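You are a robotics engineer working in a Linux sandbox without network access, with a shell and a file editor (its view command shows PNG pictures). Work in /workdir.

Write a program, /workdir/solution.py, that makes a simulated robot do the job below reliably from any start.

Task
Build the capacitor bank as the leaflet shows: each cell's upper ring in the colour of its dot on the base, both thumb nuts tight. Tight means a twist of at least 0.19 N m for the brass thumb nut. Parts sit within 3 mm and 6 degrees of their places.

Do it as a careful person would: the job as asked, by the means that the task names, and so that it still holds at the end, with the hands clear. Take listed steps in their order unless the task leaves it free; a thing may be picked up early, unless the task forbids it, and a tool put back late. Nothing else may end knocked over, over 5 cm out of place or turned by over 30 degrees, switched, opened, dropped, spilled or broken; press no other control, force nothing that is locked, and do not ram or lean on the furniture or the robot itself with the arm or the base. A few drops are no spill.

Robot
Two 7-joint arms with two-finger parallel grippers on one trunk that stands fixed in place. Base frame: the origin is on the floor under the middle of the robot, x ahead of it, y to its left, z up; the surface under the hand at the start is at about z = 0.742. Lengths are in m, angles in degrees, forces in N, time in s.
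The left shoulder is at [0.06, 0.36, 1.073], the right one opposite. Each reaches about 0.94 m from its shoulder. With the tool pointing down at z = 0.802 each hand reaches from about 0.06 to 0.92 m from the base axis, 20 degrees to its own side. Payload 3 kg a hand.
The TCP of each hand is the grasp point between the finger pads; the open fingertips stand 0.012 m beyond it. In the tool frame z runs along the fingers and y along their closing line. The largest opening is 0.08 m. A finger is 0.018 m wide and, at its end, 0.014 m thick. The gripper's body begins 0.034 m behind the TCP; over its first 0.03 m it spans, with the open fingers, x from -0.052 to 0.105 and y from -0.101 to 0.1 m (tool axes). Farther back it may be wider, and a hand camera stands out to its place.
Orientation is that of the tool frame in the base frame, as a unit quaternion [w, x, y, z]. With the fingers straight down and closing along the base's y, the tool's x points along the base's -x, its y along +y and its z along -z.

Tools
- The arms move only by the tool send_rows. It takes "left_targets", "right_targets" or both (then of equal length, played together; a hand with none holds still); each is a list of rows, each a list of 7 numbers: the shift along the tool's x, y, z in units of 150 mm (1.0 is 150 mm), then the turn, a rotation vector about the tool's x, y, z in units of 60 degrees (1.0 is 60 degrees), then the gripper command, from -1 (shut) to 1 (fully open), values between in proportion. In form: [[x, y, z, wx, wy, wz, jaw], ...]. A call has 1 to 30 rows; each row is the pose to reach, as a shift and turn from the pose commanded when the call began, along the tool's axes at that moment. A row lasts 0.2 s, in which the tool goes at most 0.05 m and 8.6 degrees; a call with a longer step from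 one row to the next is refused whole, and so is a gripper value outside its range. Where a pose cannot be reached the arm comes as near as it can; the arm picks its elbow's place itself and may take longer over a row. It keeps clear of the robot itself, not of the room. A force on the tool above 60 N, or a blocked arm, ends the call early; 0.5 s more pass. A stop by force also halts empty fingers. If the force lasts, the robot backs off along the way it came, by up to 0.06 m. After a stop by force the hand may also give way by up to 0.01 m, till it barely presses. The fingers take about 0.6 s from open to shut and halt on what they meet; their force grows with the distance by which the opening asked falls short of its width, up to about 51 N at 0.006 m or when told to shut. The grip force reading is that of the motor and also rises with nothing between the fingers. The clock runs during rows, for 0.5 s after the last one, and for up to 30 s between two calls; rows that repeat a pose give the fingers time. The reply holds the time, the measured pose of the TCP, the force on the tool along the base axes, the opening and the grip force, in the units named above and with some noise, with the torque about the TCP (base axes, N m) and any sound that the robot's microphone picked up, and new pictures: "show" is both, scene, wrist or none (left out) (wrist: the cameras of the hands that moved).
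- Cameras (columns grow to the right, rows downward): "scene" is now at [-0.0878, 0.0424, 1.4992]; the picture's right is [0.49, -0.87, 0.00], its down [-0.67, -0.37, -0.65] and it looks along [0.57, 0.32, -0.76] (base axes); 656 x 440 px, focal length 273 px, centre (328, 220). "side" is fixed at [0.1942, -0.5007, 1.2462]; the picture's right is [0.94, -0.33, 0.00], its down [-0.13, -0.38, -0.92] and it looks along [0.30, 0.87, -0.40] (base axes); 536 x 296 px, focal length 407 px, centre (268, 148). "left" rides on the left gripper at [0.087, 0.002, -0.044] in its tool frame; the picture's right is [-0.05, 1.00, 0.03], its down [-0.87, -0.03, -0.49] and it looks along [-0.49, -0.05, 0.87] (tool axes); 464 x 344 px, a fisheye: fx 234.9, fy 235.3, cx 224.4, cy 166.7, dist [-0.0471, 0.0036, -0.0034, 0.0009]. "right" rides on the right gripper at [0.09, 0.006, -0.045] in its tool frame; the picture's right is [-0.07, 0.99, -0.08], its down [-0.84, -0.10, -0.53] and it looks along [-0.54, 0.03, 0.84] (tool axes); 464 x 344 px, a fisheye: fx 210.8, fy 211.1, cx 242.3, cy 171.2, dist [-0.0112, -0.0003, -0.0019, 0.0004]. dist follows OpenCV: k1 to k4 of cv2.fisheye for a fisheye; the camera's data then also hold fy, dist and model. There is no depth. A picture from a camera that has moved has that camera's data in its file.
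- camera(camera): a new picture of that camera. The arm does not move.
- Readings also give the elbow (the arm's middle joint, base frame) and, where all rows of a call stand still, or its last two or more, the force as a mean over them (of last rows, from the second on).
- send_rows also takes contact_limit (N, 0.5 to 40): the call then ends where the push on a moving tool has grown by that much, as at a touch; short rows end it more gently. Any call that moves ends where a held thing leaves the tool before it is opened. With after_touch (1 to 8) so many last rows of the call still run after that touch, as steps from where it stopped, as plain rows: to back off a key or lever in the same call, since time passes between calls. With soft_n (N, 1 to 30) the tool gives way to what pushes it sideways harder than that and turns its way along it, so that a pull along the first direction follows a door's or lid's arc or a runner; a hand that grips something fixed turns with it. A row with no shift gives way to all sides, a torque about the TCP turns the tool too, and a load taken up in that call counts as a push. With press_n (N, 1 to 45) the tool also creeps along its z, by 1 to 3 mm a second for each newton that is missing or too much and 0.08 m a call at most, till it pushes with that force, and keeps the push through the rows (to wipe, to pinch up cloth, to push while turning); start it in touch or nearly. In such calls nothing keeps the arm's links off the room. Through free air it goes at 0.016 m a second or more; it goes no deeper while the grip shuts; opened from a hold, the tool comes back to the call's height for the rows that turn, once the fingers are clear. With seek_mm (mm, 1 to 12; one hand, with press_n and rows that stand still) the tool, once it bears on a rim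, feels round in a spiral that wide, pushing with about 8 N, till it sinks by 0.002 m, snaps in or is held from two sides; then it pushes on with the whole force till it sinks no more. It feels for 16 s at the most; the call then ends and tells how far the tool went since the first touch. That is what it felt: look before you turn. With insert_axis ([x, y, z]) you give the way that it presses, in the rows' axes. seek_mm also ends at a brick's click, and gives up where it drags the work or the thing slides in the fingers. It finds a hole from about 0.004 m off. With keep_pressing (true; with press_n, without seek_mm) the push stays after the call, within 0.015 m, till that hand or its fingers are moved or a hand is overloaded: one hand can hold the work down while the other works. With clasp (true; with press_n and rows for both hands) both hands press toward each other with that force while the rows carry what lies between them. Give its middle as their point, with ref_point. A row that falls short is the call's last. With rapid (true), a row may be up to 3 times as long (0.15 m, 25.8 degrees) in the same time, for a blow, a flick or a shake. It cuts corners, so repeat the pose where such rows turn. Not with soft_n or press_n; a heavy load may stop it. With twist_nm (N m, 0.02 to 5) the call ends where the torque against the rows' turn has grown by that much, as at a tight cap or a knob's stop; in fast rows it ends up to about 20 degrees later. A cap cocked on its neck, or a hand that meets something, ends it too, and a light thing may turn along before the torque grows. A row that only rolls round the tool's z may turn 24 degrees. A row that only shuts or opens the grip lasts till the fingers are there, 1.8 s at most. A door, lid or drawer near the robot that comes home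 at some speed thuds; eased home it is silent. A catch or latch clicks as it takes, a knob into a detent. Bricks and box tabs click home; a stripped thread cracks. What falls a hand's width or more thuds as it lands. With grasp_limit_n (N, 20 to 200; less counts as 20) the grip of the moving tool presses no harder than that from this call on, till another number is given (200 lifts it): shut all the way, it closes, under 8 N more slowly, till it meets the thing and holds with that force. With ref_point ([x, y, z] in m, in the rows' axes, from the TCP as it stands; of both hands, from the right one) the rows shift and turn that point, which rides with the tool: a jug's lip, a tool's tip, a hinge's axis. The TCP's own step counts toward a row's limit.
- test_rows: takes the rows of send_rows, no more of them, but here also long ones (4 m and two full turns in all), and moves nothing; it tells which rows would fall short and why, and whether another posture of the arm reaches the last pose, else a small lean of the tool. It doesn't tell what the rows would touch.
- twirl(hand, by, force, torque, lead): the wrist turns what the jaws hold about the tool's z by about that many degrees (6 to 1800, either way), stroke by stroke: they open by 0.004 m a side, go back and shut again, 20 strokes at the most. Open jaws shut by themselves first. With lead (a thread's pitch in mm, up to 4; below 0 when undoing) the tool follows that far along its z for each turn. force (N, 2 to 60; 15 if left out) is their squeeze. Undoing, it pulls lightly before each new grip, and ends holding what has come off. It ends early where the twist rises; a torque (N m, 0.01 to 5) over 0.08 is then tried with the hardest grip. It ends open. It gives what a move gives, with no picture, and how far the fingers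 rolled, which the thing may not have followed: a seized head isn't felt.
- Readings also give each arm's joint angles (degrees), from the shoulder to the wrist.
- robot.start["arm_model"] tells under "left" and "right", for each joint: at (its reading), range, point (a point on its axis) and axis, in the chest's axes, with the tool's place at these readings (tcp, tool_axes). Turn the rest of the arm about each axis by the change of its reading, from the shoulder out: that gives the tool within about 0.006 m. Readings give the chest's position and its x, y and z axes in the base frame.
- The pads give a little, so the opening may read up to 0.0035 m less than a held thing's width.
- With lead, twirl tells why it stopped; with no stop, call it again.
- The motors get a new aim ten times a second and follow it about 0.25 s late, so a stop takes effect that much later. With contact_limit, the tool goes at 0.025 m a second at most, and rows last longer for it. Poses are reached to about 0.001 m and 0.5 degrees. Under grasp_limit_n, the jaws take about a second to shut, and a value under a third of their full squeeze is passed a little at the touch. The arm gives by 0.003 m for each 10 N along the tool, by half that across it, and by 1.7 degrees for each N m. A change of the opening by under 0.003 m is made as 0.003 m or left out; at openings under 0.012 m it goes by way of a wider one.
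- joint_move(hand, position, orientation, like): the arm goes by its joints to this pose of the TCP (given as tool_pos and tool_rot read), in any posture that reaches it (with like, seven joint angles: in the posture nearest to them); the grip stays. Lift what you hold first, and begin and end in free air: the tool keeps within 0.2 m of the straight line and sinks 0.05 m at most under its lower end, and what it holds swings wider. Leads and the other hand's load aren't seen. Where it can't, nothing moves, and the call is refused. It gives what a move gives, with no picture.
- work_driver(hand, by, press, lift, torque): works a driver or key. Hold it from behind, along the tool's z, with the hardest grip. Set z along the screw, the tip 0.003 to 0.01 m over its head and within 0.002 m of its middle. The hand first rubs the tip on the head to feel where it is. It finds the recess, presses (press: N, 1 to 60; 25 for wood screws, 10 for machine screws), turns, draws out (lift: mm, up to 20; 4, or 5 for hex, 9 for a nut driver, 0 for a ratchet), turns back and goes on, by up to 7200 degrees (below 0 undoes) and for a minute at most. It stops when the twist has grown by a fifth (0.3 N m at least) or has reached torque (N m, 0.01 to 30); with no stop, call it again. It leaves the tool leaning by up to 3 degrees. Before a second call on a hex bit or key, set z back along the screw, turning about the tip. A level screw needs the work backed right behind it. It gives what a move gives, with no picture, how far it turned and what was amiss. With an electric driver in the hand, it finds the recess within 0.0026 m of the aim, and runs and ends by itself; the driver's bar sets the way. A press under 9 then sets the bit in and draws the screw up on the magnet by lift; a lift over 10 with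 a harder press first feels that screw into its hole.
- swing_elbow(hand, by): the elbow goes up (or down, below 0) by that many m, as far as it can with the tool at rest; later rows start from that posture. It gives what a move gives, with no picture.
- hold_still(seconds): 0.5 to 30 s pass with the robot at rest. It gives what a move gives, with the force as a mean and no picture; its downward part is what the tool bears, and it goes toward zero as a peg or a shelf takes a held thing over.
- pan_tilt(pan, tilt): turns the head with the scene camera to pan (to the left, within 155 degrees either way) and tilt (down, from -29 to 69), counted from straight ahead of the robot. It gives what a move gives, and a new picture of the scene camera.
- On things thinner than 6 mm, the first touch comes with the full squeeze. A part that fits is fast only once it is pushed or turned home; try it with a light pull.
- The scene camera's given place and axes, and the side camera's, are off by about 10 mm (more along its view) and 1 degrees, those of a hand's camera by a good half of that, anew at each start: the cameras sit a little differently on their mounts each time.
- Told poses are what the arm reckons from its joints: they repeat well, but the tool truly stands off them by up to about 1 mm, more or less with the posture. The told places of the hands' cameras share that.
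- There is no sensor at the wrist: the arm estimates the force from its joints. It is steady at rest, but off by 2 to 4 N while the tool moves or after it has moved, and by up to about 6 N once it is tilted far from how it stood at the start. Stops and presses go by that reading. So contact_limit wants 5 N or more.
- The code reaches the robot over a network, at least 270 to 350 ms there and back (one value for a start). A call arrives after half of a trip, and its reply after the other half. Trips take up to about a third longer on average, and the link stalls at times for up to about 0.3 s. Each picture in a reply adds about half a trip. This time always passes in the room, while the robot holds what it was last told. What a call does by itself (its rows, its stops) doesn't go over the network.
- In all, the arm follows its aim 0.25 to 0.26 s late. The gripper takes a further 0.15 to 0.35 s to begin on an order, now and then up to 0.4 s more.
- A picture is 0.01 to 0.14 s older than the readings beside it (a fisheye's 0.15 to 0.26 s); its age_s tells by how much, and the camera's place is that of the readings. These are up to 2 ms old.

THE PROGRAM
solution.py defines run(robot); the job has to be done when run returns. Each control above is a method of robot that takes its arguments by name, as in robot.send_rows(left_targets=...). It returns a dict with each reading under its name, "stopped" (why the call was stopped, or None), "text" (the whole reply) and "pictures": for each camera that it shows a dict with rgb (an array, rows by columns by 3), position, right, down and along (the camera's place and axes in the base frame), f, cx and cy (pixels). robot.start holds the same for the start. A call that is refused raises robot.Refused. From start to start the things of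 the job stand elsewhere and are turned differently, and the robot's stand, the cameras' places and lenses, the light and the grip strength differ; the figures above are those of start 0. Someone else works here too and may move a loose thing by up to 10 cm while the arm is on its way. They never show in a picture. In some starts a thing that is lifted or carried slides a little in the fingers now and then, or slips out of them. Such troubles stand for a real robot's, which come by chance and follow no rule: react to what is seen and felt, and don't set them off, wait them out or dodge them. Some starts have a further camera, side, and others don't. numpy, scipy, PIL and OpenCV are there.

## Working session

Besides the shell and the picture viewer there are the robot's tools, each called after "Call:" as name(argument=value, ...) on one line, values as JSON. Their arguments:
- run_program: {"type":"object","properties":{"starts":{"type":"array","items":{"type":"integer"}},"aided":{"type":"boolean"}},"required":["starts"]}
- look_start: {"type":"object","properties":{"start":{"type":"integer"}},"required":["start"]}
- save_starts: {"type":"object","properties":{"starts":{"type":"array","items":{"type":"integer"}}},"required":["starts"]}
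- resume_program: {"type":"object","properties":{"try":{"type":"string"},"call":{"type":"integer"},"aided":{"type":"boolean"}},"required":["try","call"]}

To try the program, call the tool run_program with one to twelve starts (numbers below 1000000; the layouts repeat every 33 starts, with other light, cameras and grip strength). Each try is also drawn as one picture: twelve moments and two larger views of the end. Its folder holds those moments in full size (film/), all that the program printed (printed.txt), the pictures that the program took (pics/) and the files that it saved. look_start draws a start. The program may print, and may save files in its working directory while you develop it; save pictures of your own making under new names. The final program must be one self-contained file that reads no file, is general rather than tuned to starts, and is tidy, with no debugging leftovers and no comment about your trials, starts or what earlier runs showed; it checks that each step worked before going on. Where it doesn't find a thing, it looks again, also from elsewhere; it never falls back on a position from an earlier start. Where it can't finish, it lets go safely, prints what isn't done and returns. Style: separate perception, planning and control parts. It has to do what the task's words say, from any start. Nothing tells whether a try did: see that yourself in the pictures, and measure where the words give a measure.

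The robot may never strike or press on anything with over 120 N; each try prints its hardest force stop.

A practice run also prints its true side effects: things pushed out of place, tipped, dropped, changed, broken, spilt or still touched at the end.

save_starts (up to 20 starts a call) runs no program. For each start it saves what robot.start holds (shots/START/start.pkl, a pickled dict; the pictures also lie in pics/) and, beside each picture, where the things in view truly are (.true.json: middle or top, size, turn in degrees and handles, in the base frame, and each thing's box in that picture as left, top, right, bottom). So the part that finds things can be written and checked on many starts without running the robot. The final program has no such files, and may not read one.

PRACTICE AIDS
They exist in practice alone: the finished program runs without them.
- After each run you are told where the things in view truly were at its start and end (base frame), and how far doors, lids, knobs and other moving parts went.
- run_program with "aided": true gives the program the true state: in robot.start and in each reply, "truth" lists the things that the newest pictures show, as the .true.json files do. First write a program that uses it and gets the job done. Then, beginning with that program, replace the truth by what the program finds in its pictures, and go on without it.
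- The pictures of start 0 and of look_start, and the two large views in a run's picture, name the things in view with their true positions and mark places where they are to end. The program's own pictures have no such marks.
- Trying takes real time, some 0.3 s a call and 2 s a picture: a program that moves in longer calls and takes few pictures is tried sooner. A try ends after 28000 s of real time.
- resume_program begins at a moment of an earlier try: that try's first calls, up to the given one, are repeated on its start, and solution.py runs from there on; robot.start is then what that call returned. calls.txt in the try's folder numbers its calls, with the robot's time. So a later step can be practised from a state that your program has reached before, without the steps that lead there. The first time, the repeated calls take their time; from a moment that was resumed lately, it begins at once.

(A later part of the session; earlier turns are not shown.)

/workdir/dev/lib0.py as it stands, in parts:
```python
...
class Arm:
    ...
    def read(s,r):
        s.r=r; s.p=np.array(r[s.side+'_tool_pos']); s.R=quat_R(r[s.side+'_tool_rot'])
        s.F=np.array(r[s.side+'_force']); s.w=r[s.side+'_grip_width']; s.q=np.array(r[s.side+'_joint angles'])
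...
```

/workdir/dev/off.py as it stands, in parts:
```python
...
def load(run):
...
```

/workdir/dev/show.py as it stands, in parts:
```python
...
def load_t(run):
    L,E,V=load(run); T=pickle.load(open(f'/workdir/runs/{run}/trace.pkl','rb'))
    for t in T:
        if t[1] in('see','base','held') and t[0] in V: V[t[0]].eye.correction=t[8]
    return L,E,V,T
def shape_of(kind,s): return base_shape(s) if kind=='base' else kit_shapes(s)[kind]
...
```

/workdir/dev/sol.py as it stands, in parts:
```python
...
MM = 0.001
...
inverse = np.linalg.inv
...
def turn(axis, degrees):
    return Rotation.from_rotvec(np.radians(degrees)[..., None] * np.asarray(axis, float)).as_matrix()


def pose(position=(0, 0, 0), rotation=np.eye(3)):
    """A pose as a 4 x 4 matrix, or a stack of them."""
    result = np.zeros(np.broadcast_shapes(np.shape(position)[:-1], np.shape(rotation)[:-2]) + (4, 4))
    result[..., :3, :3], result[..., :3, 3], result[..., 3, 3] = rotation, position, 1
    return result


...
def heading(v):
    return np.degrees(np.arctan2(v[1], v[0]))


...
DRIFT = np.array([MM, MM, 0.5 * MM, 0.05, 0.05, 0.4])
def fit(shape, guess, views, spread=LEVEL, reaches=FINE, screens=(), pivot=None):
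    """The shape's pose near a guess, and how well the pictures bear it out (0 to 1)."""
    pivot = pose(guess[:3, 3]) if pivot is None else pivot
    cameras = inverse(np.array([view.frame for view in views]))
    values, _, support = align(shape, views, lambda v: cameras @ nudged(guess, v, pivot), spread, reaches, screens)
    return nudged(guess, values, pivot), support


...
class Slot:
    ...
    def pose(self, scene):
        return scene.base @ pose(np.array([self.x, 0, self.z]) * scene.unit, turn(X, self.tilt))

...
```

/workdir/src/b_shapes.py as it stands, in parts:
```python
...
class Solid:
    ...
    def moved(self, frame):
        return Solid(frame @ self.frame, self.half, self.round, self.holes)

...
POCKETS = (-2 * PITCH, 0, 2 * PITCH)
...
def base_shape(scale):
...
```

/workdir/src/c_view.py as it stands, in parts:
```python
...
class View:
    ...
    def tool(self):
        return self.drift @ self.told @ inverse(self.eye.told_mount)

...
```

```bash
cd /workdir && for f in build ed rec show off dims exp1 truth quiet; do echo "#### $f"; cat dev/$f.py; done; cat dev/o.sh; ls runs; ls runs/013* | head -30
```

```text
#### build
import sys,glob
parts=sorted(glob.glob('/workdir/src/*.py'))+['/workdir/dev/'+a+'.py' for a in sys.argv[1:]]
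open('/workdir/solution.py','w').write(''.join(open(p).read() for p in parts).rstrip('\n')+'\n')
open('/workdir/dev/sol.py','w').write(''.join(open(p).read() for p in sorted(glob.glob('/workdir/src/*.py'))))
#### ed
class F:
    def __init__(s,name): s.p='/workdir/src/'+name+'.py'; s.t=open(s.p).read()
    def r(s,a,b):
        assert s.t.count(a)==1,(s.t.count(a),a); s.t=s.t.replace(a,b); return s.w()
    def cut(s,a,b,new):
        i=s.t.index(a); j=s.t.index(b,i+1) if b else len(s.t); s.t=s.t[:i]+new+s.t[j:]; return s.w()
    def w(s): open(s.p,'w').write(s.t); return s
#### rec


# ---- dev recorder ----
import pickle as _pk, contextlib as _cl, time as _time, sys as _sys, traceback as _tb
np.set_printoptions(suppress=True, precision=2, linewidth=200)
LOG = []; TRACE = []; _NOW = [0]
def trace(tag, *a):
    if tag == 'plan':
        p = a[0]; print(f'   [{len(LOG)-1}] t={_NOW[0]:.0f} cost {p.cost:.1f} at {p.part.frame[:3,3]*1e3} tilt {angle_between(p.take[:3,2],-Z):.0f}/{angle_between(p.leave[:3,2],-Z):.0f} grip {p.grip.tool[:3,3]*1e3}')
        TRACE.append((len(LOG)-1, tag, p.part.kind, p.take, p.leave, p.grip.tool, p.slot and p.slot.name)); return
    kind, shape, guess, frame, views, screens, support, sure = a
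    v = views[0]; R = v.tool[:3, :3].T if tag == 'held' else np.eye(3)
    print(f'      [{len(LOG)-1}] {tag} {kind} d {(R@(frame-guess)[:3,3]*1e3).round(1)} r {(R@rotation_vector(frame[:3,:3]@guess[:3,:3].T)).round(1)} sup {support:.2f} {sure:.2f}')
    TRACE.append((len(LOG)-1, tag, kind, guess, frame, [(s.frame, s.half, s.round, s.holes) for s in screens], support, shape.unit / MM, v.eye.correction))
class _Rec:
    def __init__(s, robot): s._r = robot; s.start = robot.start; s.Refused = robot.Refused; LOG.append(('start', {}, robot.start))
    def __getattr__(s, name):
        f = getattr(s._r, name)
        def call(**kw):
            try: r = f(**kw)
            except s.Refused as e:
                LOG.append((name, kw, {'refused': str(e)})); print(f'   [{len(LOG)-1}] {name} REFUSED {e}'); raise
            LOG.append((name, kw, r)); _NOW[0] = r.get('clock', _NOW[0])
            if r.get('stopped') and 'as was asked' not in r['stopped']: print(f'   [{len(LOG)-1}] {name} STOP {r["stopped"]}')
            for k in r:
                if not k.startswith(('left_', 'right_', 'chest', 'head', 'left joints', 'right joints', 'taken', 'stopped')) and k not in ('text', 'clock', 'truth', 'pictures'): print(f'   [{len(LOG)-1}] KEY {k}: {r[k]}')
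            return r
        return call
_run = run
def run(robot):
    try:
        with open('out.txt', 'w') as f, _cl.redirect_stdout(f):
            try: _run(_Rec(robot))
            except Exception: _tb.print_exc(file=f)
            print('cpu', round(_time.process_time(), 1))
    finally: _pk.dump(LOG, open('log.pkl', 'wb')); _pk.dump(TRACE, open('trace.pkl', 'wb'))
    print(''.join(open('out.txt').readlines()[-2:])[-250:])
#### show
"""show.py run [raw] [crop=l,t,r,b] [k=scale] [c=cols] idx... : pictures of a run with the fits drawn in"""
import sys; sys.path.insert(0,'/workdir/dev')
from dims import *
def load_t(run):
    L,E,V=load(run); T=pickle.load(open(f'/workdir/runs/{run}/trace.pkl','rb'))
    for t in T:
        if t[1] in('see','base','held') and t[0] in V: V[t[0]].eye.correction=t[8]
    return L,E,V,T
def shape_of(kind,s): return base_shape(s) if kind=='base' else kit_shapes(s)[kind]
if __name__=='__main__':
    run=sys.argv[1]; a=sys.argv[2:]; o=dict(x.split('=') for x in a if '=' in x); L,E,V,T=load_t(run); k=float(o.get('k',1.4)); ims=[]
    l,t_,r,b=map(int,o.get('crop','0,0,464,344').split(','))
    for i in [int(x) for x in a if x.isdigit()]:
        v=V[i]; im=(255*(v.rgb.clip(0,255)/255)**.75).astype(np.uint8)[t_:b,l:r,::-1]; im=cv2.resize(im,None,fx=k,fy=k,interpolation=cv2.INTER_CUBIC)
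        for t in T:
            if t[0]==i and t[1] in('see','base','held') and 'raw' not in a:
                sh=shape_of(t[2],t[7]); e,_=sh.facing(carry(inverse(t[4]),v.place)); P=carry(t[4],e[:,0]); P=P[v.shows(P,[Solid(*s) for s in t[5]])]
                for p in (v.project(P)-[l,t_]+.5)*k-.5: cv2.circle(im,tuple(np.rint(p*8).astype(int)),6,{'see':(255,0,255),'base':(0,255,255),'held':(0,255,0)}[t[1]],-1,cv2.LINE_AA,3)
        cv2.putText(im,str(i),(4,16),0,.55,(0,255,255),2); ims.append(im)
    sheet(ims,min(len(ims),int(o.get('c',2))))
#### off
import sys,pickle,glob,numpy as np
sys.path.insert(0,'/workdir/dev')
from sol import *
from truth import truth
np.set_printoptions(suppress=True, precision=4, linewidth=200)
def tool_of(r,side):
    return pose(r[side+'_tool_pos'],Rotation.from_quat(np.roll(r[side+'_tool_rot'],-1)).as_matrix())
def load(run):
    L=pickle.load(open(f'/workdir/runs/{run}/log.pkl','rb'))
    st=L[0][2]
    E={s:Eye(st['pictures'][s],tool_of(st,s)) for s in('left','right')}
    V={}; W={'left':.08,'right':.08}
    for i,(n,kw,r) in enumerate(L):
        for s in W:
            if s+'_grip_width' in r: W[s]=r[s+'_grip_width']
        if n=='camera' and kw['camera'] in E:
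            s=kw['camera']; V[i]=View(r['pictures'][s],E[s],W[s]); V[i].side=s; V[i].i=i
    return L,E,V
import os
SURVEYS=sorted([os.path.basename(r) for r in glob.glob('/workdir/runs/009*')+glob.glob('/workdir/runs/010*')],key=lambda r:int(r.split('start')[1]))
def survey(run,redo=False):
    L,E,V=load(run); vs=list(V.values()); st=L[0][2]; f=f'/workdir/runs/{run}/cal.pkl'
    if redo or not os.path.exists(f):
        sc=st['pictures']['scene']; aim=sc['position']+sc['along']*(.756-sc['position'][2])/sc['along'][2]
        b=find_base(vs[0],aim,.4); out={}
        for side in E:
            b=calibrate(E[side],[v for v in vs[1:] if v.side==side][:8],*b,side=='right'); out[side]=(b,E[side].correction)
        pickle.dump(out,open(f,'wb'))
    out=pickle.load(open(f,'rb'))
    for s in E: E[s].correction=out[s][1]
    return L,E,vs,out
#### dims
from off import *
from scipy.spatial import cKDTree
def truth_pose(t):
    R=turn(Z,t['turn'] if 'turn' in t else t['yaw'])
    if 'cell' in t['name'] and 'frame' not in t['name']: R=R@turn(X,t.get('tilt',0))
    return pose(t['centre'],R)
def fit_dims(make,d0,cases,spread=LEVEL,rounds=4,sig=2.):
    """cases: (pose,scale,views,screens)"""
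    d=np.array(d0,float); cases=[list(c) for c in cases]
    for it in range(rounds):
        H=np.eye(len(d))/sig**2; g=(d-d0)/sig**2; sup=[]
        for c in cases:
            T,s,views,scr=c; sh=make(d,s); T,su=fit(sh,T,views,spread,(3,2,2),scr); c[0]=T; sup.append(su)
            dP=np.stack([(make(d+e*1e-4,s).edges[:,0]-sh.edges[:,0])*1e4 for e in np.eye(len(d))]); tree=cKDTree(sh.edges[:,0])
            J=[];r=[];w=[]
            for v in views:
                m=match_edges(v,sh,inverse(v.frame)@T,2.5,scr)
                if not m: continue
                f=lambda T,P:(v.project(carry(T,P))*m.across).sum(1)-m.found
                i=tree.query(m.points)[1]; r0=f(T,m.points)
                J.append(np.stack([(f(T,m.points+1e-2*p[i])-r0)*100 for p in dP]+[(f(nudged(T,e*1e-3,pose(T[:3,3])),m.points)-r0)*1e3 for e in np.diag(spread)],1)); r.append(r0); w.append(m.trust/(1+(r0/.7)**2)**1.5)
            if not J: continue
            J,r,w=np.vstack(J),np.concatenate(r),np.concatenate(w); A=(J.T*w)@J; b=(J.T*w)@r; n=len(d); A[n:,n:]+=np.eye(6)
            S=A[:n,n:]@inverse(A[n:,n:]); H+=A[:n,:n]-S@A[n:,:n]; g+=b[:n]-S@b[n:]
        d=d-1.3*np.linalg.solve(H,g)
    print(d.round(2),'+-',np.sqrt(np.diag(inverse(H))).round(2),'support',np.percentile(sup,[0,20,50,100]).round(2))
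    return d,cases
def overlay(v,sh,T,size=230,r=None,screens=(),gamma=.75):
    e,o=sh.facing(carry(inverse(T),v.frame[:3,3])); P=carry(T,e[:,0]); u=v.project(P); c=(u.min(0)+u.max(0))/2; r=r or (u.max(0)-u.min(0)).max()*.65; u=u[v.shows(P,screens)]
    k=-size/2/r; M=np.array([[k,0,size/2-k*c[0]],[0,k,size/2-k*c[1]]])
    im=cv2.warpAffine(v.rgb,M,(size,size),flags=cv2.INTER_CUBIC); im=(255*(im.clip(0,255)/255)**gamma).astype(np.uint8)[...,::-1].copy()
    for p in u@M[:,:2].T+M[:,2]: cv2.circle(im,tuple(np.rint(p*8).astype(int)),7,(0,255,0),-1,cv2.LINE_AA,3)
    return im
def sheet(ims,cols,f='m'):
    ims=list(ims)
    while len(ims)%cols: ims.append(ims[0]*0)
    cv2.imwrite(f'/workdir/v/{f}.png',np.vstack([np.hstack(ims[i:i+cols]) for i in range(0,len(ims),cols)]))
def nearest(vs,p,n,maxang=62):
    c=[v for v in vs if v.shows(p) and angle_between(v.frame[:3,3]-p,Z)<maxang]; c.sort(key=lambda v:length(v.frame[:3,3]-p)); return c[:n]
class Fixed(Shape):
    def steps(self,start,end,coarse=1):
        count=max(1,round(round(length(np.subtract(end,start)),2)/self.spacing/coarse+.0137)); return np.linspace(start,end,2*count+1)[1::2]
#### exp1


def run(robot):
    J = Job(robot); J.survey(); S = J.scene; P = J.planner; arm = J.arms[0]
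    def where():
        vs = J.look_round(arm, P.views_of(arm, S.base[:3, 3], 0.12, 0.2, 2))
        f, su = fit(S.base_shape, S.base, vs, LEVEL, COARSE); print('base', (inverse(S.base) @ f)[:3, 3] * 1e3, heading((inverse(S.base) @ f)[:3, 0]), su)
    where()
    t = S.base @ pose([0.0, 0, 0.0135], tool_rotation(180))
    t = S.base @ pose([S.unit * 142 - 0.032, 0, 0.018], tool_rotation(90, 0, 0))
    t = S.base @ pose([-S.unit * 142, -0.022, S.unit * 98 + 0.003], tool_rotation(90, 0, 0))
    J.go_over(arm, t); arm.set_fingers(0); J.descend(arm, t)
    for d in (0.009, 0.012, 0.014, 0.016):
        arm.feel(shifted(t, d * S.base[:3, 1]), stride=1 * MM, limit=25); print('push', d, (inverse(S.base) @ arm.tool)[:3, 3] * 1e3, arm.force, arm.stopped); arm.look()
    arm.line(t); J.ascend(arm); where()
    for y, z in ((-0.1, 0.2), (0.05, 0.25)):
        t = S.mat @ pose([-0.39, y, z], tool_rotation(180, 50))
        t = S.mat @ pose([-0.29, y, z], tool_rotation(90, 0))
        J.go(arm, (t, arm.kinematics.solve(t[None])[0][0]))
        arm.feel(shifted(t, -0.08 * S.mat[:3, 0]), stride=3 * MM, limit=8); print('wall', (inverse(S.mat) @ arm.tool)[:3, 3] * 1e3, arm.force, arm.stopped, clearance([S.fixtures['wall']], arm.tool[None], PALM), ball_clearance([S.fixtures['wall']], *arm.kinematics.link_balls(arm.joints[None])) * 1e3, clearance([S.fixtures['wall']], shifted(arm.tool, 0.04 * S.mat[:3, 0])[None], PALM) * 1e3 - 40)
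        arm.line(t)
#### truth
import json,glob,numpy as np
def truth(s):
    th={}
    for f in sorted(glob.glob(f'/workdir/shots/{s}/pics/*.true.json')):
        for t in json.load(open(f))['things']: th[(t['name'],tuple(t['centre']))]=t
    return list(th.values())
#### quiet
_run=run
def run(robot):
    import contextlib
    try:
        with open('out.txt','w') as f, contextlib.redirect_stdout(f): _run(robot)
    finally: dump()
#!/bin/bash
# o.sh run from to : compact log lines
sed -n "${2:-1},${3:-9999}p" /workdir/runs/$1/out.txt | sed 's/  */ /g; s/\[ /[/g; s/ \]/]/g; s/base base/base/; s/-0\. /0 /g; s/0\. /0 /g; s/-\?0\.\]/0]/g' | cut -c1-${W:-130}
003_start0
004_start0
006_start4
007_start4
008_start4
009_start0
009_start24
009_start28
009_start7
010_start11
010_start13
010_start17
010_start21
010_start26
010_start3
010_start30
010_start6
011_start0
011_start11
011_start17
012_start0
012_start13
012_start6
013_start1
013_start10
013_start12
013_start2
013_start26
013_start5
013_start8
013_start9
runs/013_start1:
calls.txt
film
film.png
log.pkl
out.txt
pics
printed.txt
solution.py
trace.pkl

runs/013_start10:
calls.txt
film
film.png
log.pkl
out.txt
pics
printed.txt
solution.py
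trace.pkl

runs/013_start12:
calls.txt
film
film.png
log.pkl
out.txt
pics
printed.txt
```

```bash
cd /workdir && dev/o.sh 013_start12 1 150
```

```text
right hand: link to lower link 2
 [81] t=114 cost 0.6 at [621.24 -241.48 761.86] tilt 0/0 grip [0 0 9.39]
 [84] see link d [-1.9 -0.1 -0.1] r [0 0 0] sup 0.65 0.42
 grip 0.0196 0.020754487713841727 0.030754487713841726
 [90] held link d [-2.3 0.5 1.8] r [0 0 0] sup 0.78 0.00
 [90] base d [-1.3 1.5 -0.9] r [0 0 0.1] sup 0.72 0.00
 [92] held link d [-0.2 0.1 0.1] r [0 -0.2 -0.2] sup 0.70 0.00
 [92] base d [-0.3 0.5 -0.8] r [0 0 0] sup 0.78 0.00
 trim [0.2 0.2 6.65] [0.14 -0.01 -0.03]
 [95] held link d [-0.3 0 0] r [0 0.4 -0.1] sup 0.69 0.00
 tool miss [0.36 0.22 2.93] [1.2 0 0.8] True in hand 0.7 3.0 0.2
 [97] held link d [0.4 0.1 -0.1] r [0 -0.4 -0.1] sup 0.70 0.00
 [97] base d [0 -0.3 -0.9] r [0 0 0] sup 0.78 0.00
 trim [0.5 0.41 6.55] [0.33 -0.26 0.09]
 [101] held link d [0.8 0 -0.5] r [0 0.1 -0.1] sup 0.72 0.00
 tool miss [0.25 -0.16 2.9] [2.4 0.5 1.1] True in hand 1.0 3.6 0.4
 [103] held link d [-0.7 0.1 0.4] r [0 -0.1 0] sup 0.72 0.00
 [103] base d [0 0.3 -0.8] r [0 0 0] sup 0.80 0.00
 trim [-0.71 0.37 6.82] [-0.18 0.25 0.18]
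 [109] held link d [0.8 -0.1 -0.5] r [0 0.1 0] sup 0.71 0.00
 tool miss [0.03 0.39 3.16] [1.2 -0.7 2.5] True in hand 1.5 3.8 0.4
 [111] held link d [-0.8 0.1 0.4] r [0 0 -0.1] sup 0.71 0.00
 [111] base d [-0.2 -0.3 -0.8] r [0 0 0] sup 0.79 0.00
 trim [-0.21 0.71 6.34] [-0.28 -0.2 -0.3]
 [117] held link d [0.3 0 -0.2] r [0 0.1 0.1] sup 0.67 0.00
 tool miss [0.29 1.09 3.36] [1.2 -1.2 1.4] True in hand 1.9 3.8 0.4
 [119] held link d [-0.4 0 0.3] r [0 -0.3 0] sup 0.70 0.00
 [119] base d [0 0.1 -1.] r [0 0 0] sup 0.78 0.00
 trim [-0.05 -1.02 6.03] [-0.07 -0.29 0.17]
 [124] held link d [0.1 -0.1 0.1] r [0 -0.2 0] sup 0.69 0.00
 tool miss [0.33 -0.36 3.19] [1.6 0.4 1.4] True in hand 1.5 3.3 0.3
 [126] held link d [-0.3 0.1 0.1] r [0 0.1 0] sup 0.69 0.00
 [126] base d [0.1 0 -0.9] r [0 0 0] sup 0.79 0.00
 trim [-0.08 -0.35 7.25] [0.22 0.13 0.14]
 [132] held link d [0.3 0 -0.2] r [0 -0.2 0.1] sup 0.67 0.00
 tool miss [0.3 -0.02 3.02] [0.8 0.7 0.1] True in hand 0.8 3.2 0.1
 [134] held link d [-0.5 0 0.3] r [0 0.2 0.1] sup 0.69 0.00
 [134] base d [0.1 0.1 -0.8] r [0 0 0] sup 0.78 0.00
 trim [0.03 -0.34 6.42] [0.06 0.21 -0.11]
 [139] held link d [0.8 -0.2 -0.5] r [0 0.5 -0.1] sup 0.74 0.00
 tool miss [-0.17 -0.43 2.65] [1.2 0 0.8] True in hand 3.6 3.7 0.9
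 [141] held link d [-0.4 0 0.2] r [0 -0.4 0] sup 0.72 0.00
 [141] base d [-0.2 0 -0.7] r [0 0 0] sup 0.78 0.00
 trim [-0.02 0.18 6.12] [0 -0.28 0.28]
 [147] held link d [0.5 0 -0.3] r [0 0.1 0] sup 0.65 0.00
 tool miss [0.55 1.2 3.06] [2.4 -0.5 1.3] True in hand 3.0 3.6 0.4
 [149] held link d [-0.7 0.1 0.5] r [0 -0.2 0] sup 0.70 0.00
 [149] base d [0.3 -0.1 -0.8] r [0 0 0] sup 0.79 0.00
 trim [0.03 -0.21 6.78] [-0.02 -0.09 0.16]
 [155] held link d [-0.3 0 0.2] r [0 -0.3 0] sup 0.68 0.00
 tool miss [0.51 0.44 3.18] [1.2 0.6 1.] True in hand 1.6 3.1 0.4
 [157] held link d [0.4 0.1 -0.3] r [0 0.3 0] sup 0.70 0.00
 [157] base d [0 0.1 -0.8] r [0.1 0 0] sup 0.78 0.00
 trim [0.25 0.29 6.67] [-0.06 -0.09 -0.29]
 [163] held link d [-0.2 0 0.2] r [0 -0.2 0.1] sup 0.63 0.00
 tool miss [0.61 0.77 2.98] [2.1 0.5 1.1] True in hand 2.4 3.3 0.8
 [165] held link d [0 -0.1 0] r [0 0.1 0] sup 0.71 0.00
 [165] base d [-0.1 -0.2 -0.7] r [0 0 0] sup 0.78 0.00
 trim [-0.07 -0.17 6.72] [0.05 0.19 0.01]
 [169] held link d [-0.2 -0.1 0.3] r [0 0.1 0.2] sup 0.65 0.00
 tool miss [0.37 0.27 2.79] [1.5 0.6 1.1] True in hand 0.9 2.7 0.4
 [171] held link d [0.8 0 -0.7] r [0 0.2 -0.2] sup 0.68 0.00
 [171] base d [0 0.1 -0.7] r [0.1 0 0] sup 0.79 0.00
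 trim [0.03 0.11 6.33] [0.12 -0.39 -0.02]
 [177] held link d [-0.4 0 0.3] r [0 -0.3 -0.1] sup 0.68 0.00
 tool miss [1.01 0.61 3.28] [0.8 -0.3 2.2] True in hand 3.0 3.2 0.5
trouble: the lower link 2 does not go in
 [181] held link d [0.2 0 -0.2] r [0 0.2 0] sup 0.73 0.00
right hand: link to a free spot
 [197] t=296 cost 6.4 at [572.23 -231.97 759.91] tilt 15/15 grip [0 0 11.31]
 [200] see link d [-0.4 0.1 -0.1] r [0 0 0.3] sup 0.72 0.51
 grip 0.0695 0.07056525822706188 0.08456525822706187
 [206] held link d [0.2 0.4 -0.2] r [-0.2 1.5 0] sup 0.82 0.00
right hand: link to lower link 1
 [210] t=327 cost 1.6 at [690.77 -309.24 746.95] tilt 0/0 grip [0 0 9.39]
 [213] see link d [0.2 -0.4 -0.1] r [0 0 0.1] sup 0.69 0.45
 grip 0.0196 0.020754487713841727 0.03475448771384173
 [219] held link d [-0.4 0.5 0.8] r [0 -0.5 -0.1] sup 0.73 0.00
 [219] base d [2.4 -0.7 -1.5] r [0 0 0.5] sup 0.76 0.00
 [221] held link d [0.2 0 -0.1] r [0 0.2 -0.1] sup 0.71 0.00
 [221] base d [-2.1 0.7 -0.9] r [0 0 -0.5] sup 0.80 0.00
 trim [0.71 0.47 6.66] [-0.02 -0.01 -0.04]
 [227] held link d [-0.2 0.1 0.1] r [0 -0.1 -0.2] sup 0.69 0.00
 tool miss [0.54 0.8 3.14] [1.5 0.3 1.] True in hand 1.1 3.1 0.1
 [229] held link d [0.3 0 -0.2] r [0 0.1 -0.1] sup 0.73 0.00
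 [229] base d [0 -0.1 -0.9] r [0 0 0] sup 0.78 0.00
 trim [-0.8 0.2 7.29] [0 0.02 0.17]
 [235] held link d [-0.1 0.1 0] r [0 -0.1 0] sup 0.69 0.00
 tool miss [-0.28 0.3 -0.7] [0.9 0.4 1.] False in hand 0.5 -0.7 0.2
 [243] base d [0.8 0 -0.9] r [0 0 0] sup 0.64 0.00
 [243] base d [0.3 -0.8 -0.6] r [0 0 0] sup 0.74 0.00
 [243] see link d [0.9 -1. 1.1] r [1.5 -2.6 -1.5] sup 0.82 0.49
 lower link 1 [0.3 1.35 3.01] [0.3 -0.04 0.08]
right hand: link to a free spot
 [243] t=383 cost 7.6 at [513.76 -226.18 760.58] tilt 15/15 grip [0 0 11.31]
 [246] see link d [-0.1 0.6 -0.1] r [0 0 0.4] sup 0.63 0.39
 grip 0.0693 0.07056525822706188 0.08456525822706187
 [252] held link d [0.1 0.4 0.1] r [-0.3 1.7 0.1] sup 0.84 0.00
right hand: link to lower link 2
 [256] t=418 cost 2.7 at [690.34 -309.05 746.95] tilt 0/0 grip [0 0 9.39]
 [259] see link d [0.5 -0.5 -0.1] r [0 0 -0.3] sup 0.75 0.52
 grip 0.0196 0.020754487713841727 0.03475448771384173
 [265] held link d [-0.5 0.4 3.1] r [-0.1 -0.4 0] sup 0.78 0.00
 [265] base d [0.1 -1. -1.2] r [0 0 -0.1] sup 0.66 0.00
 [267] held link d [-0.2 0.1 0.1] r [0 -0.1 0] sup 0.71 0.00
 [267] base d [0.4 0.6 -0.8] r [-0.1 0 0.1] sup 0.66 0.00
 trim [-0.28 0.5 5.81] [0.42 -0.16 -0.17]
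 [273] held link d [-0.2 0 0.3] r [0 0 0.1] sup 0.71 0.00
 tool miss [0.5 0.54 3.05] [0.6 1.1 2.9] True in hand 0.7 3.0 0.6
 [275] held link d [-0.2 0 0] r [0 -0.2 0.1] sup 0.68 0.00
 [275] base d [-0.2 -0.1 -0.5] r [-0.1 0 0] sup 0.67 0.00
 trim [0.18 0.16 6.12] [0.27 -0.04 -0.28]
 [281] held link d [-0.1 0 0.2] r [0 0 0.1] sup 0.68 0.00
 tool miss [0.58 0.49 2.36] [1. 1.3 2.3] True in hand 0.8 2.7 0.8
 [283] held link d [0.3 0 -0.3] r [0 0.2 0] sup 0.68 0.00
 [283] base d [-0.1 0.1 -0.7] r [-0.1 0 0] sup 0.67 0.00
 trim [-0.01 0.56 6.58] [0.04 -0.15 0.08]
 [289] held link d [-0.1 0 0.2] r [0 0 0] sup 0.71 0.00
 tool miss [0.62 0.87 2.77] [1.7 -0.6 1.3] True in hand 2.1 2.9 0.6
 [291] held link d [-0.1 0.1 0] r [0 -0.1 0] sup 0.71 0.00
 [291] base d [0.1 -0.1 -0.7] r [-0.1 0 0] sup 0.67 0.00
 trim [-0.07 0.14 6.91] [0.31 -0.3 0.23]
 [297] held link d [-1.4 0 1.] r [0 -0.6 0] sup 0.73 0.00
 tool miss [-0.74 -0.11 -0.47] [1.3 -0.1 2.] False in hand 2.7 -1.3 0.4
 [305] base d [-0.1 -0.4 -1.3] r [0 0 0] sup 0.63 0.00
 [305] base d [-1.4 0 -2.8] r [-0.1 0 0] sup 0.75 0.00
 [305] see link d [-0.5 2. 0.5] r [0.2 -1.7 0.2] sup 0.76 0.56
 lower link 2 [0.5 -0.69 1.93] [0.06 -0.49 -1.05]
right hand: link to a free spot
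 [305] t=492 cost 5.1 at [466.84 -220.05 760.26] tilt 15/15 grip [0 0 11.31]
 [308] see link d [0.4 0.4 -0.1] r [0 0 0] sup 0.66 0.43
 grip 0.0693 0.07056525822706188 0.08456525822706187
 [314] held link d [1. 0.3 -0.4] r [-0.1 2.1 -0.1] sup 0.80 0.00
left hand: link to lower link 3
 [318] t=524 cost 1.4 at [521.56 219.51 746.95] tilt 10/10 grip [0 0 10.77]
 [322] see link d [2. -1.4 0] r [0 0 -0.1] sup 0.80 0.64
 grip 0.0196 0.020754487713841727 0.03475448771384173
 [328] held link d [0.5 0.2 1.9] r [0 -1.7 0] sup 0.80 0.00
 [328] base d [1.8 -0.5 0] r [0 0 -0.2] sup 0.78 0.00
 [330] held link d [-0.6 0.1 0.4] r [0 -0.3 0] sup 0.77 0.00
 [330] base d [0.1 -0.2 0.6] r [0 0 0] sup 0.63 0.00
 trim [-0.79 -0.82 6.8] [0.12 0.13 -0.22]
 [336] held link d [-0.6 -0.1 0.4] r [0 -0.4 0] sup 0.75 0.00
 tool miss [-0.36 -0.6 0.2] [-0.9 -0.2 1.2] False in hand 1.4 0.2 0.5
 [344] base d [-0.7 0.2 -0.3] r [0 0 0.1] sup 0.73 0.00
 [344] base d [-0.5 0.2 0.2] r [0 0 0.2] sup 0.81 0.00
 [344] see link d [0.2 1.4 0.8] r [0 2.1 -0.5] sup 0.78 0.52
 lower link 3 [0.16 0.37 2.26] [-0.16 0.02 -0.25]
left hand: frame to cell frame
 [344] t=572 cost 0.2 at [515.65 14.66 748.51] tilt 0/0 grip [0 0 8.83]
```

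```bash
cd /workdir/dev && export OMP_NUM_THREADS=1 OPENBLAS_NUM_THREADS=1 && python3 build.py rec && python3 show.py 013_start12 raw crop=150,110,330,300 k=4 c=2 95 235 && cp ../v/m.png ../v/m1.png && python3 show.py 013_start12 crop=150,110,330,300 k=4 c=2 92 97
```

```text
(no output)
```

View /workdir/v/m1.png

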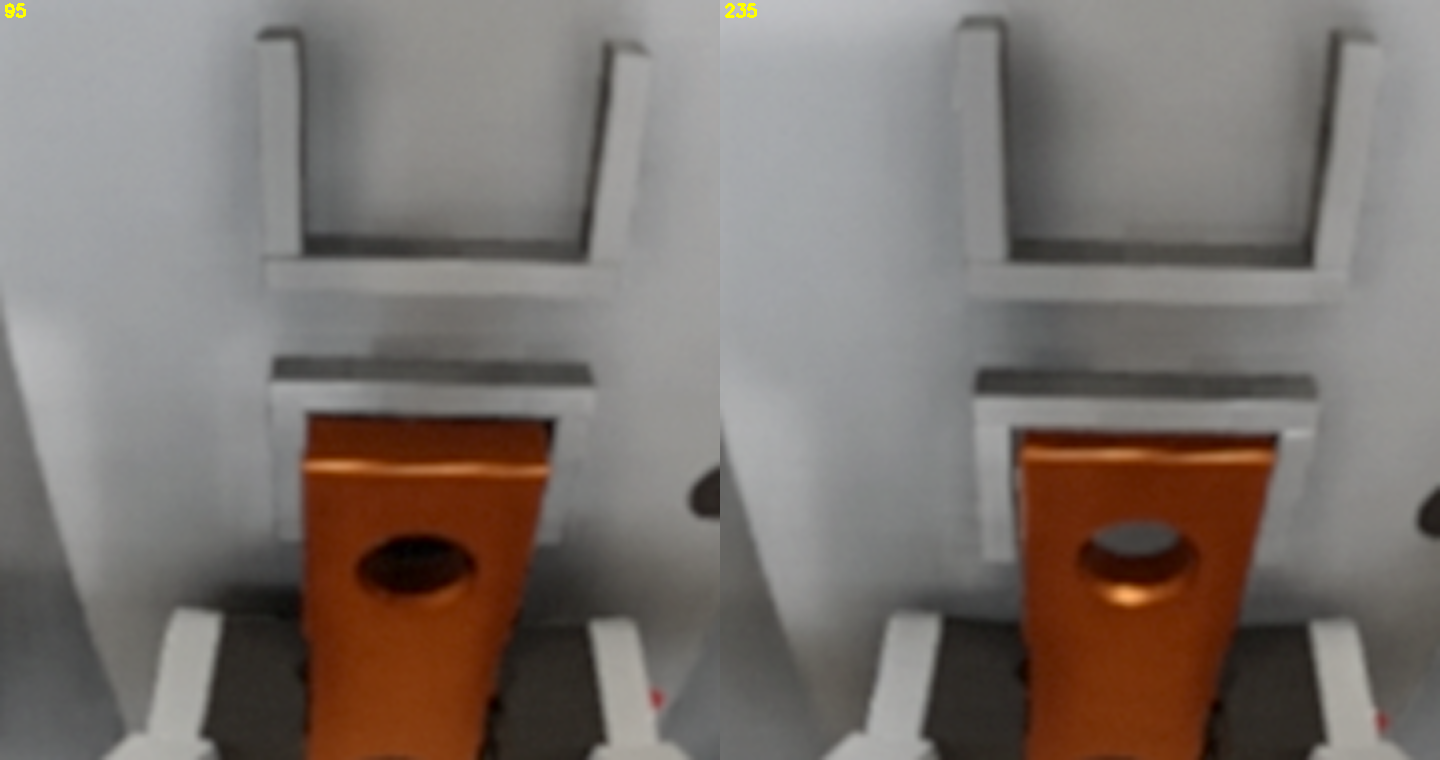

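View /workdir/v/m.png

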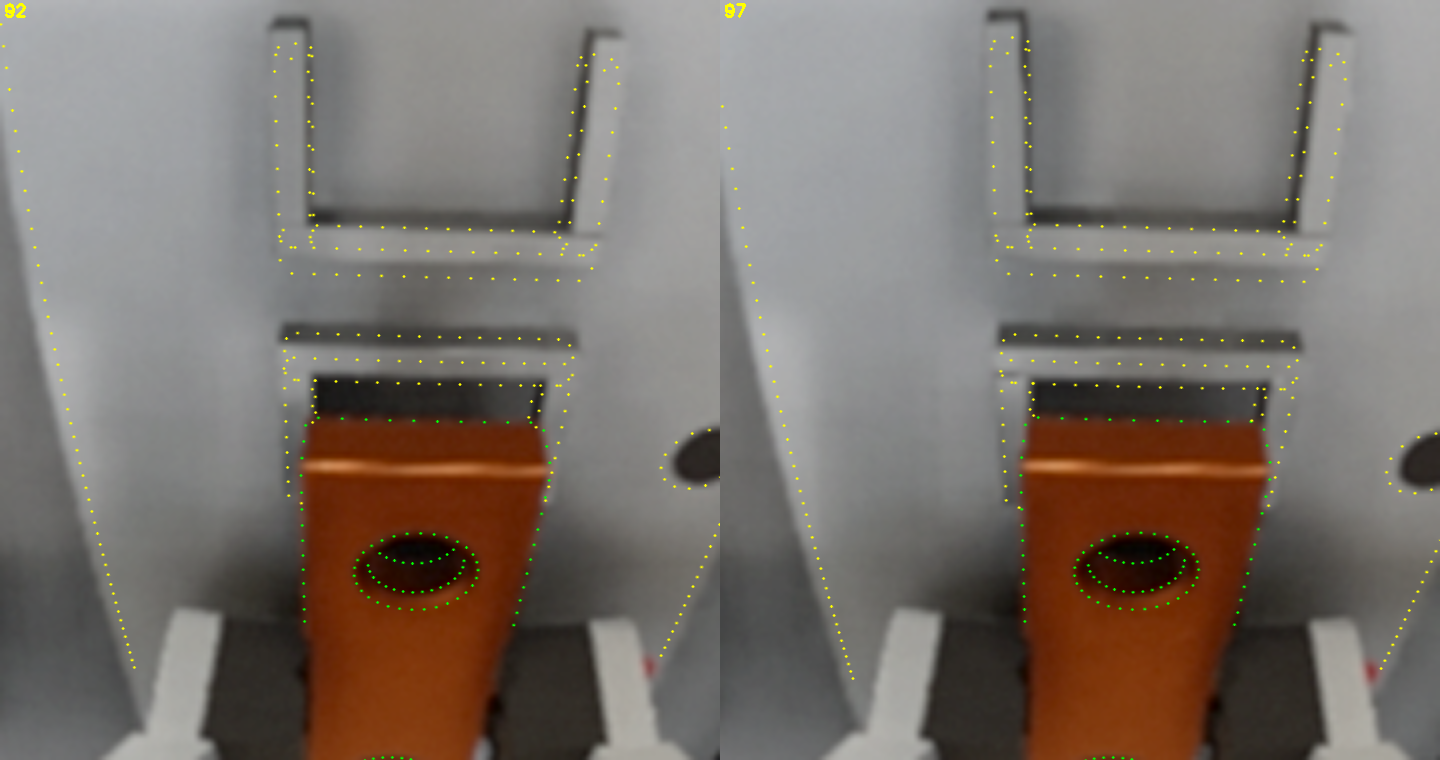

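```bash
cd /workdir/dev && export OMP_NUM_THREADS=1 OPENBLAS_NUM_THREADS=1 && python3 show.py 013_start12 k=3 c=1 92
```

```text
(no output)
```

View /workdir/v/m.png

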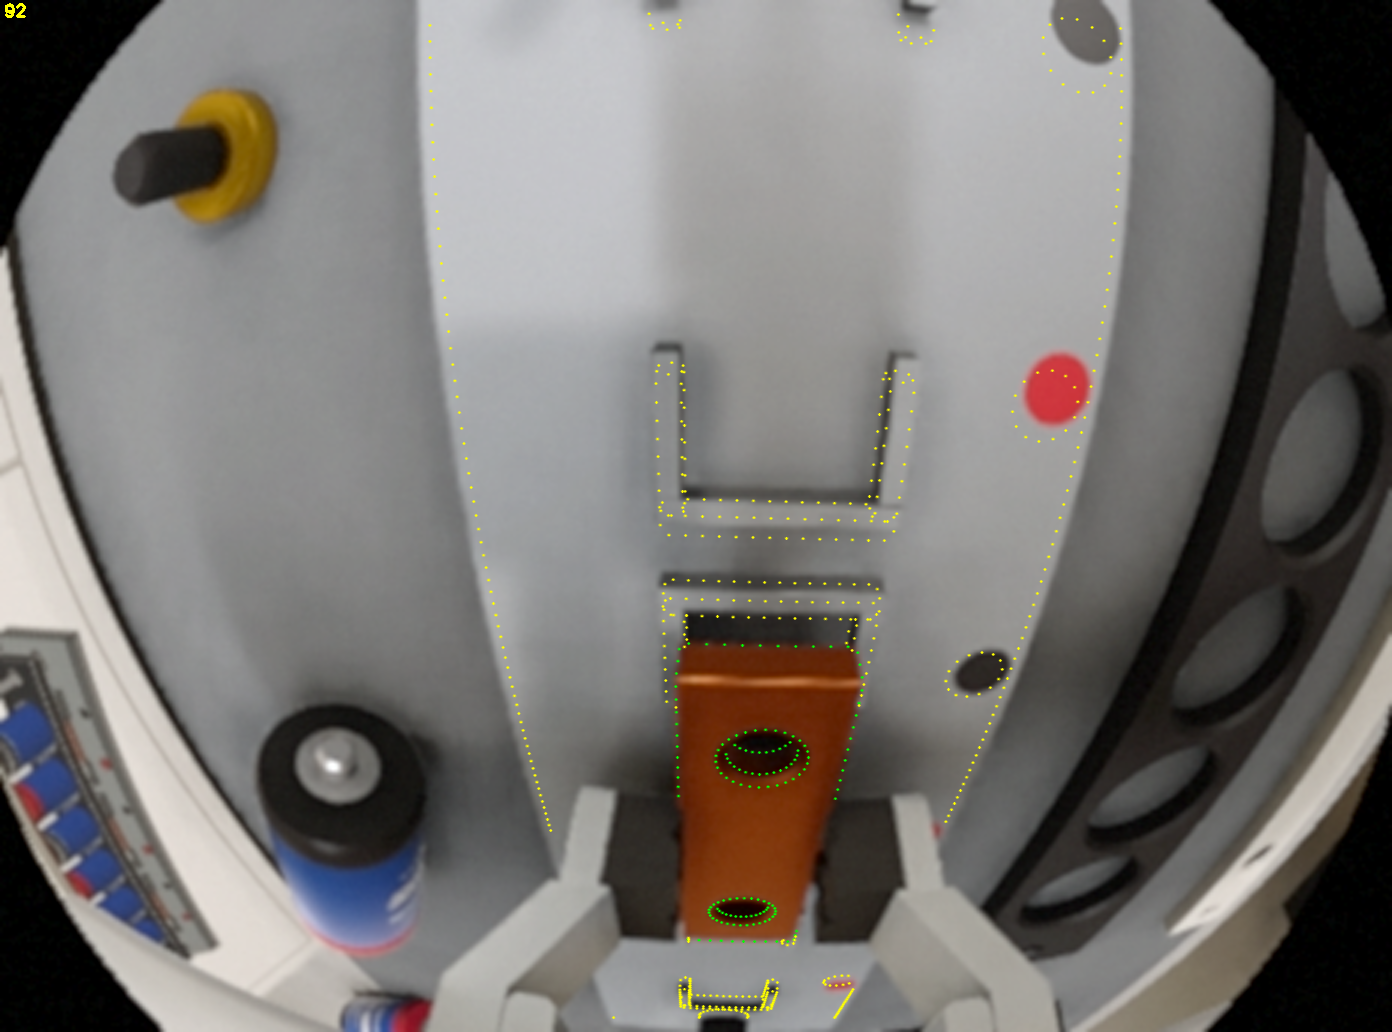

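```bash
cd /workdir/dev && export OMP_NUM_THREADS=1 OPENBLAS_NUM_THREADS=1 && python3 - <<'E'
s=open('show.py').read()
s=s.replace("""    for t in T:
        if t[1] in('see','base','held') and t[0] in V""","""    sc=[t[7] for t in T if t[1] in('see','held')][0]
    T=[t[:7]+(sc,)+t[8:] if t[1]=='base' else t for t in T]
    for t in T:
        if t[1] in('see','base','held') and t[0] in V""")
open('show.py','w').write(s)
E
python3 show.py 013_start12 k=3.6 crop=110,0,400,344 c=1 95
```

```text
(no output)
```

View /workdir/v/m.png

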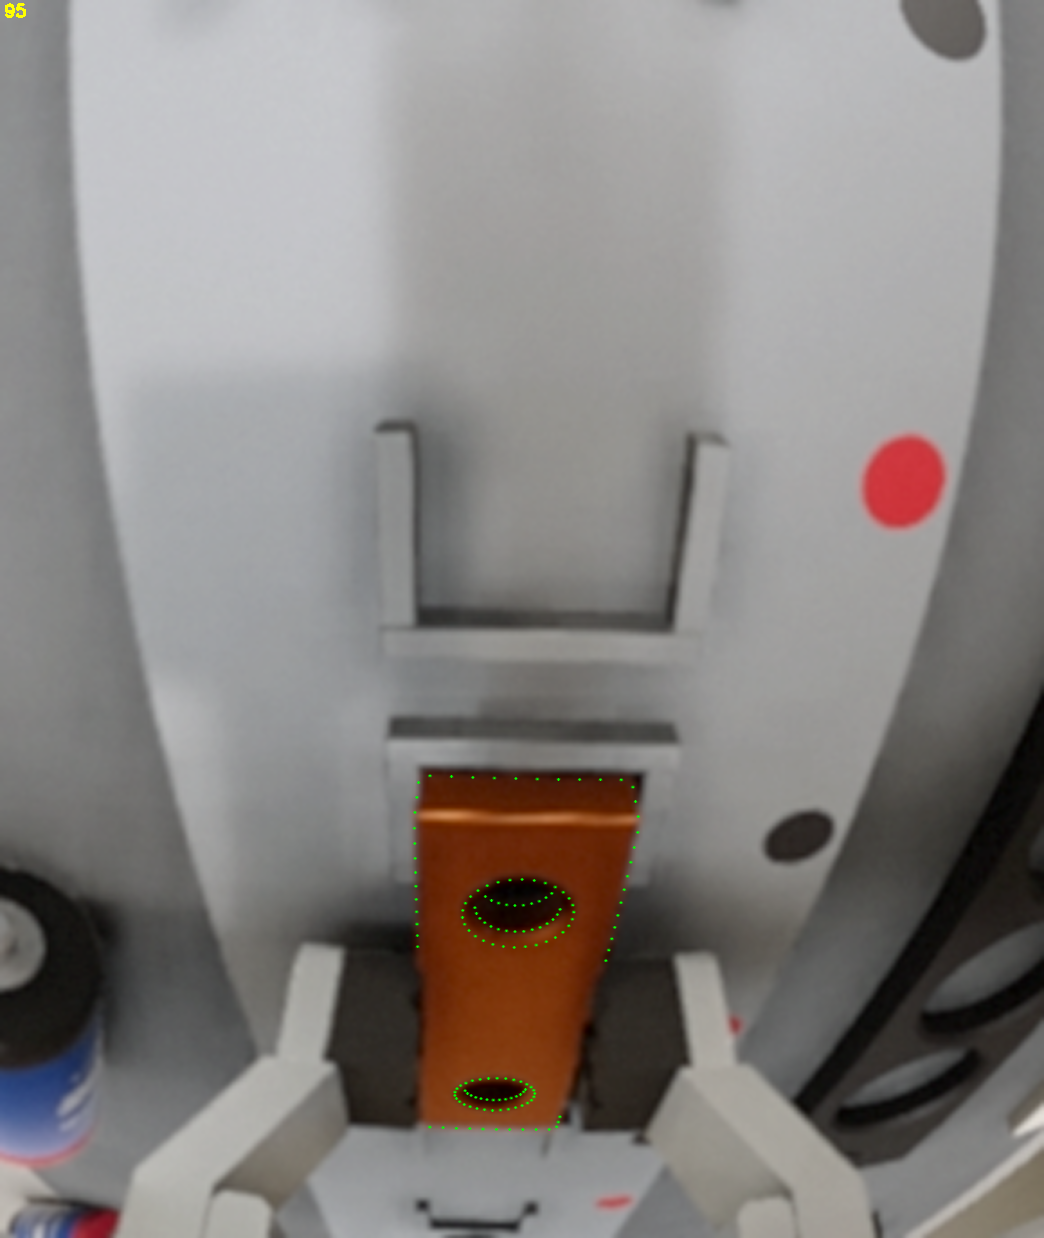

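```bash
cd /workdir/dev && export OMP_NUM_THREADS=1 OPENBLAS_NUM_THREADS=1 && cat > peck.py <<'E'
from show import *
import re
rows=[]
for run in sorted(glob.glob('/workdir/runs/013*')):
    run=os.path.basename(run); L,E,V,T=load_t(run); base=None; slot=None
    for n,t in enumerate(T):
        if t[1]=='plan': slot=t[6]
        if t[1]=='base' and t[6]>.5: base=t[4]
        if t[1]=='held' and t[2]=='link' and slot and L[t[0]-1][1].get('contact_limit') and t[6]>.5:
            v=V[t[0]]; s=t[7]; sh=shape_of('link',s); scr=[x.moved(t[4]) for x in sh.solids]
            b,su=fit(base_shape(s),base,[v],DRIFT*[1,1,2,1,1,1],(4,3,2,2),scr,pose(v.tool[:3,3]))
            g=b@pose([POCKETS[int(slot[-1])-1]*s*MM,0,3*s*MM]); 
            if (g[:3,0]@v.tool[:3,0])<0: g=g@pose(rotation=turn(Z,180))
            loc=inverse(g)@t[4]; tl=inverse(g)@v.tool; yaw=(heading(loc[:3,0])+90)%180-90; ty=heading(tl[:3,0])
            rows.append((int(run.split('start')[1]),t[0],v.side=='right',*loc[:3,3]*1e3,yaw,ty,tl[1,3]*1e3,su,t[6]))
np.save('peck.npy',rows)
E
python3 peck.py; python3 - <<'E'
import numpy as np
np.set_printoptions(suppress=True,precision=2,linewidth=200)
r=np.load('peck.npy'); print(len(r)); ok=r[:,5]<1.5
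print(r[ok])
near=(abs(r[:,3])<.9)&(abs(r[:,4])<.9)&~ok
print(r[near])
E
```

```text
532
[[   1.    269.      0.     -0.75    0.26   -0.22    0.04    0.04    0.03    0.8     0.71]
 [   1.    304.      0.     -0.64   -0.39   -0.41   -0.27   -0.12   -0.44    0.83    0.71]
 [   1.    552.      0.     -2.5     0.45   -0.74   -0.45   -0.22    0.23    0.72    0.72]
 [   1.    657.      0.      0.51   -0.26    0.16    0.03    0.19   -0.4     0.71    0.68]
 [   1.    879.      0.      0.25   -1.41   -1.44    0.2    -0.13   -1.75    0.78    0.71]
 [   1.   1157.      1.      4.44   -0.4    -4.43   -0.13   -0.14   -0.07    0.71    0.73]
 [   1.   1173.      1.     -7.15   -1.37    1.18    0.19   -0.69   -1.04    0.53    0.83]
 [  10.    419.      0.     -1.93   -0.54   -0.95    0.      0.11   -0.57    0.7     0.71]
 [  10.    466.      0.      0.68   -0.22   -3.43    0.02    0.09   -0.2     0.71    0.72]
 [  10.    603.      0.      0.53   -1.56   -3.03    0.19    0.29   -1.48    0.67    0.69]
 [  10.    625.      0.     -0.97   -2.99   -1.73    0.15    0.     -2.9     0.61    0.6 ]
 [  10.    698.      0.      1.22    0.56   -1.06    0.23    0.05    0.8     0.66    0.65]
 [  10.    727.      0.     -0.76   -0.07   -0.81   -0.09   -0.39    0.06    0.65    0.69]
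 [  10.    733.      0.     -1.39   -0.95   -0.26   -0.12   -0.49   -0.86    0.66    0.68]
 [  10.    739.      0.      0.19   -1.07    0.5     0.31   -0.06   -0.94    0.67    0.71]
 [  10.    908.      0.     -0.35    0.31   -0.03    0.42    0.34    0.31    0.74    0.71]
 [  10.    947.      0.      0.48    0.1    -2.97   -0.15   -0.11    0.18    0.69    0.66]
 [  10.    953.      0.      2.44    0.07   -0.63    0.33    0.05    0.18    0.61    0.54]
 [  12.    235.      1.     -0.29   -0.35    0.07    0.17   -0.23    0.36    0.81    0.69]
 [  12.    297.      1.     -2.48    0.39   -0.95    0.03    0.2     0.95    0.73    0.73]
 [  12.    336.      0.     -1.59    0.13   -0.6    -0.26   -0.19    0.37    0.71    0.75]
 [   2.    101.      1.     -0.35   -0.46   -0.43   -0.26    0.01    0.08    0.82    0.65]
 [   2.    421.      1.     -1.71    0.04   -0.7    -0.14   -0.32    0.38    0.68    0.72]
 [   2.    534.      0.     -2.42    0.54   -0.66    0.      0.11    1.22    0.75    0.76]
 [   2.    868.      1.     -4.92   -1.64   -2.12   -0.09    0.48   -1.06    0.6     0.8 ]
 [   2.   1000.      1.     -0.68    0.56   -0.29    0.24   -0.7     1.01    0.78    0.7 ]
 [  26.    161.      1.     -4.     -0.47   -3.73   -0.09   -0.07    0.05    0.71    0.61]
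 [  26.    235.      0.     -1.7    -0.25   -1.23    0.46    0.34    0.33    0.81    0.68]
 [  26.    279.      0.     -1.4     0.74   -0.72   -0.05    0.05    1.34    0.71    0.73]
 [  26.    353.      1.     -2.79   -0.48   -0.75   -0.05   -0.16    0.23    0.62    0.72]
 [   5.    239.      1.     -1.78    0.06   -0.43   -0.19   -0.04    0.37    0.74    0.71]
 [   5.    278.      0.     -1.24   -0.24   -1.18    0.14    0.31    0.12    0.8     0.68]
 [   5.    687.      1.      1.21    0.48   -4.53    0.11    0.73    1.      0.77    0.7 ]
 [   5.    701.      1.     -0.66   -0.29   -1.11    0.17    0.27    0.3     0.71    0.72]
 [   5.    733.      1.     -4.35    0.13   -0.9    -0.05    0.16    0.6     0.74    0.75]
 [   5.    761.      1.     -2.62    1.45   -1.2     0.16    0.46    1.74    0.74    0.64]
 [   5.    905.      0.     -1.69   -0.51   -4.47   -0.11   -0.18   -0.05    0.12    0.88]
 [   5.    921.      0.     -0.25   -0.76   -1.71   -0.18   -0.2    -0.3     0.09    0.72]
 [   8.    104.      0.     -0.43    0.33   -0.15   -0.22   -0.48    0.99    0.8     0.68]
 [   8.    209.      0.     -1.06   -0.24    0.15   -0.2    -0.      0.4     0.74    0.6 ]
 [   8.    502.      0.     -0.23    0.38   -0.26    0.25    0.18    1.02    0.7     0.69]
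 [   8.    786.      0.      0.17    0.58   -0.15    0.39    0.28    1.1     0.79    0.8 ]
 [   8.    866.      0.     -3.15    0.13   -1.07    0.06   -0.35    0.51    0.8     0.75]
 [   9.    122.      0.     -2.41   -0.19   -1.29    0.27    0.25    0.42    0.81    0.72]
 [   9.    168.      0.     -2.2    -0.02   -0.96   -0.27   -0.08    0.42    0.73    0.74]
 [   9.    193.      0.     -1.87   -0.34   -0.79   -0.03   -0.12    0.26    0.77    0.67]
 [   9.    377.      0.     -2.01    1.66   -1.82   -0.36   -0.19    2.23    0.67    0.69]
 [   9.    518.      0.     -0.65   -0.56   -2.37   -0.01   -0.09   -0.14    0.69    0.77]
 [   9.    705.      0.     -0.6    -0.95   -0.16   -0.12   -0.38   -0.58    0.7     0.65]
 [   9.    743.      0.      1.14   -1.65   -2.81   -0.13    0.1    -1.32    0.68    0.64]
 [   9.    783.      0.      3.07   -0.85   -0.85   -0.04    0.16   -0.18    0.66    0.67]
 [   9.    828.      0.      1.36   -0.39   -7.25    0.14    0.06    0.21    0.12    0.79]
 [   9.    866.      0.      1.51    0.23    0.33    0.1    -0.21    0.78    0.12    0.75]]
[[  1.   101.     1.   ...  -0.68   0.81   0.7 ]
 [  1.   149.     1.   ...   0.55   0.77   0.69]
 [  1.   247.     0.   ...  -0.57   0.81   0.72]
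 ...
 [  9.   655.     0.   ...   0.4    0.76   0.76]
 [  9.   727.     0.   ...   0.59   0.75   0.67]
 [  9.   735.     0.   ...   0.81   0.77   0.71]]
```

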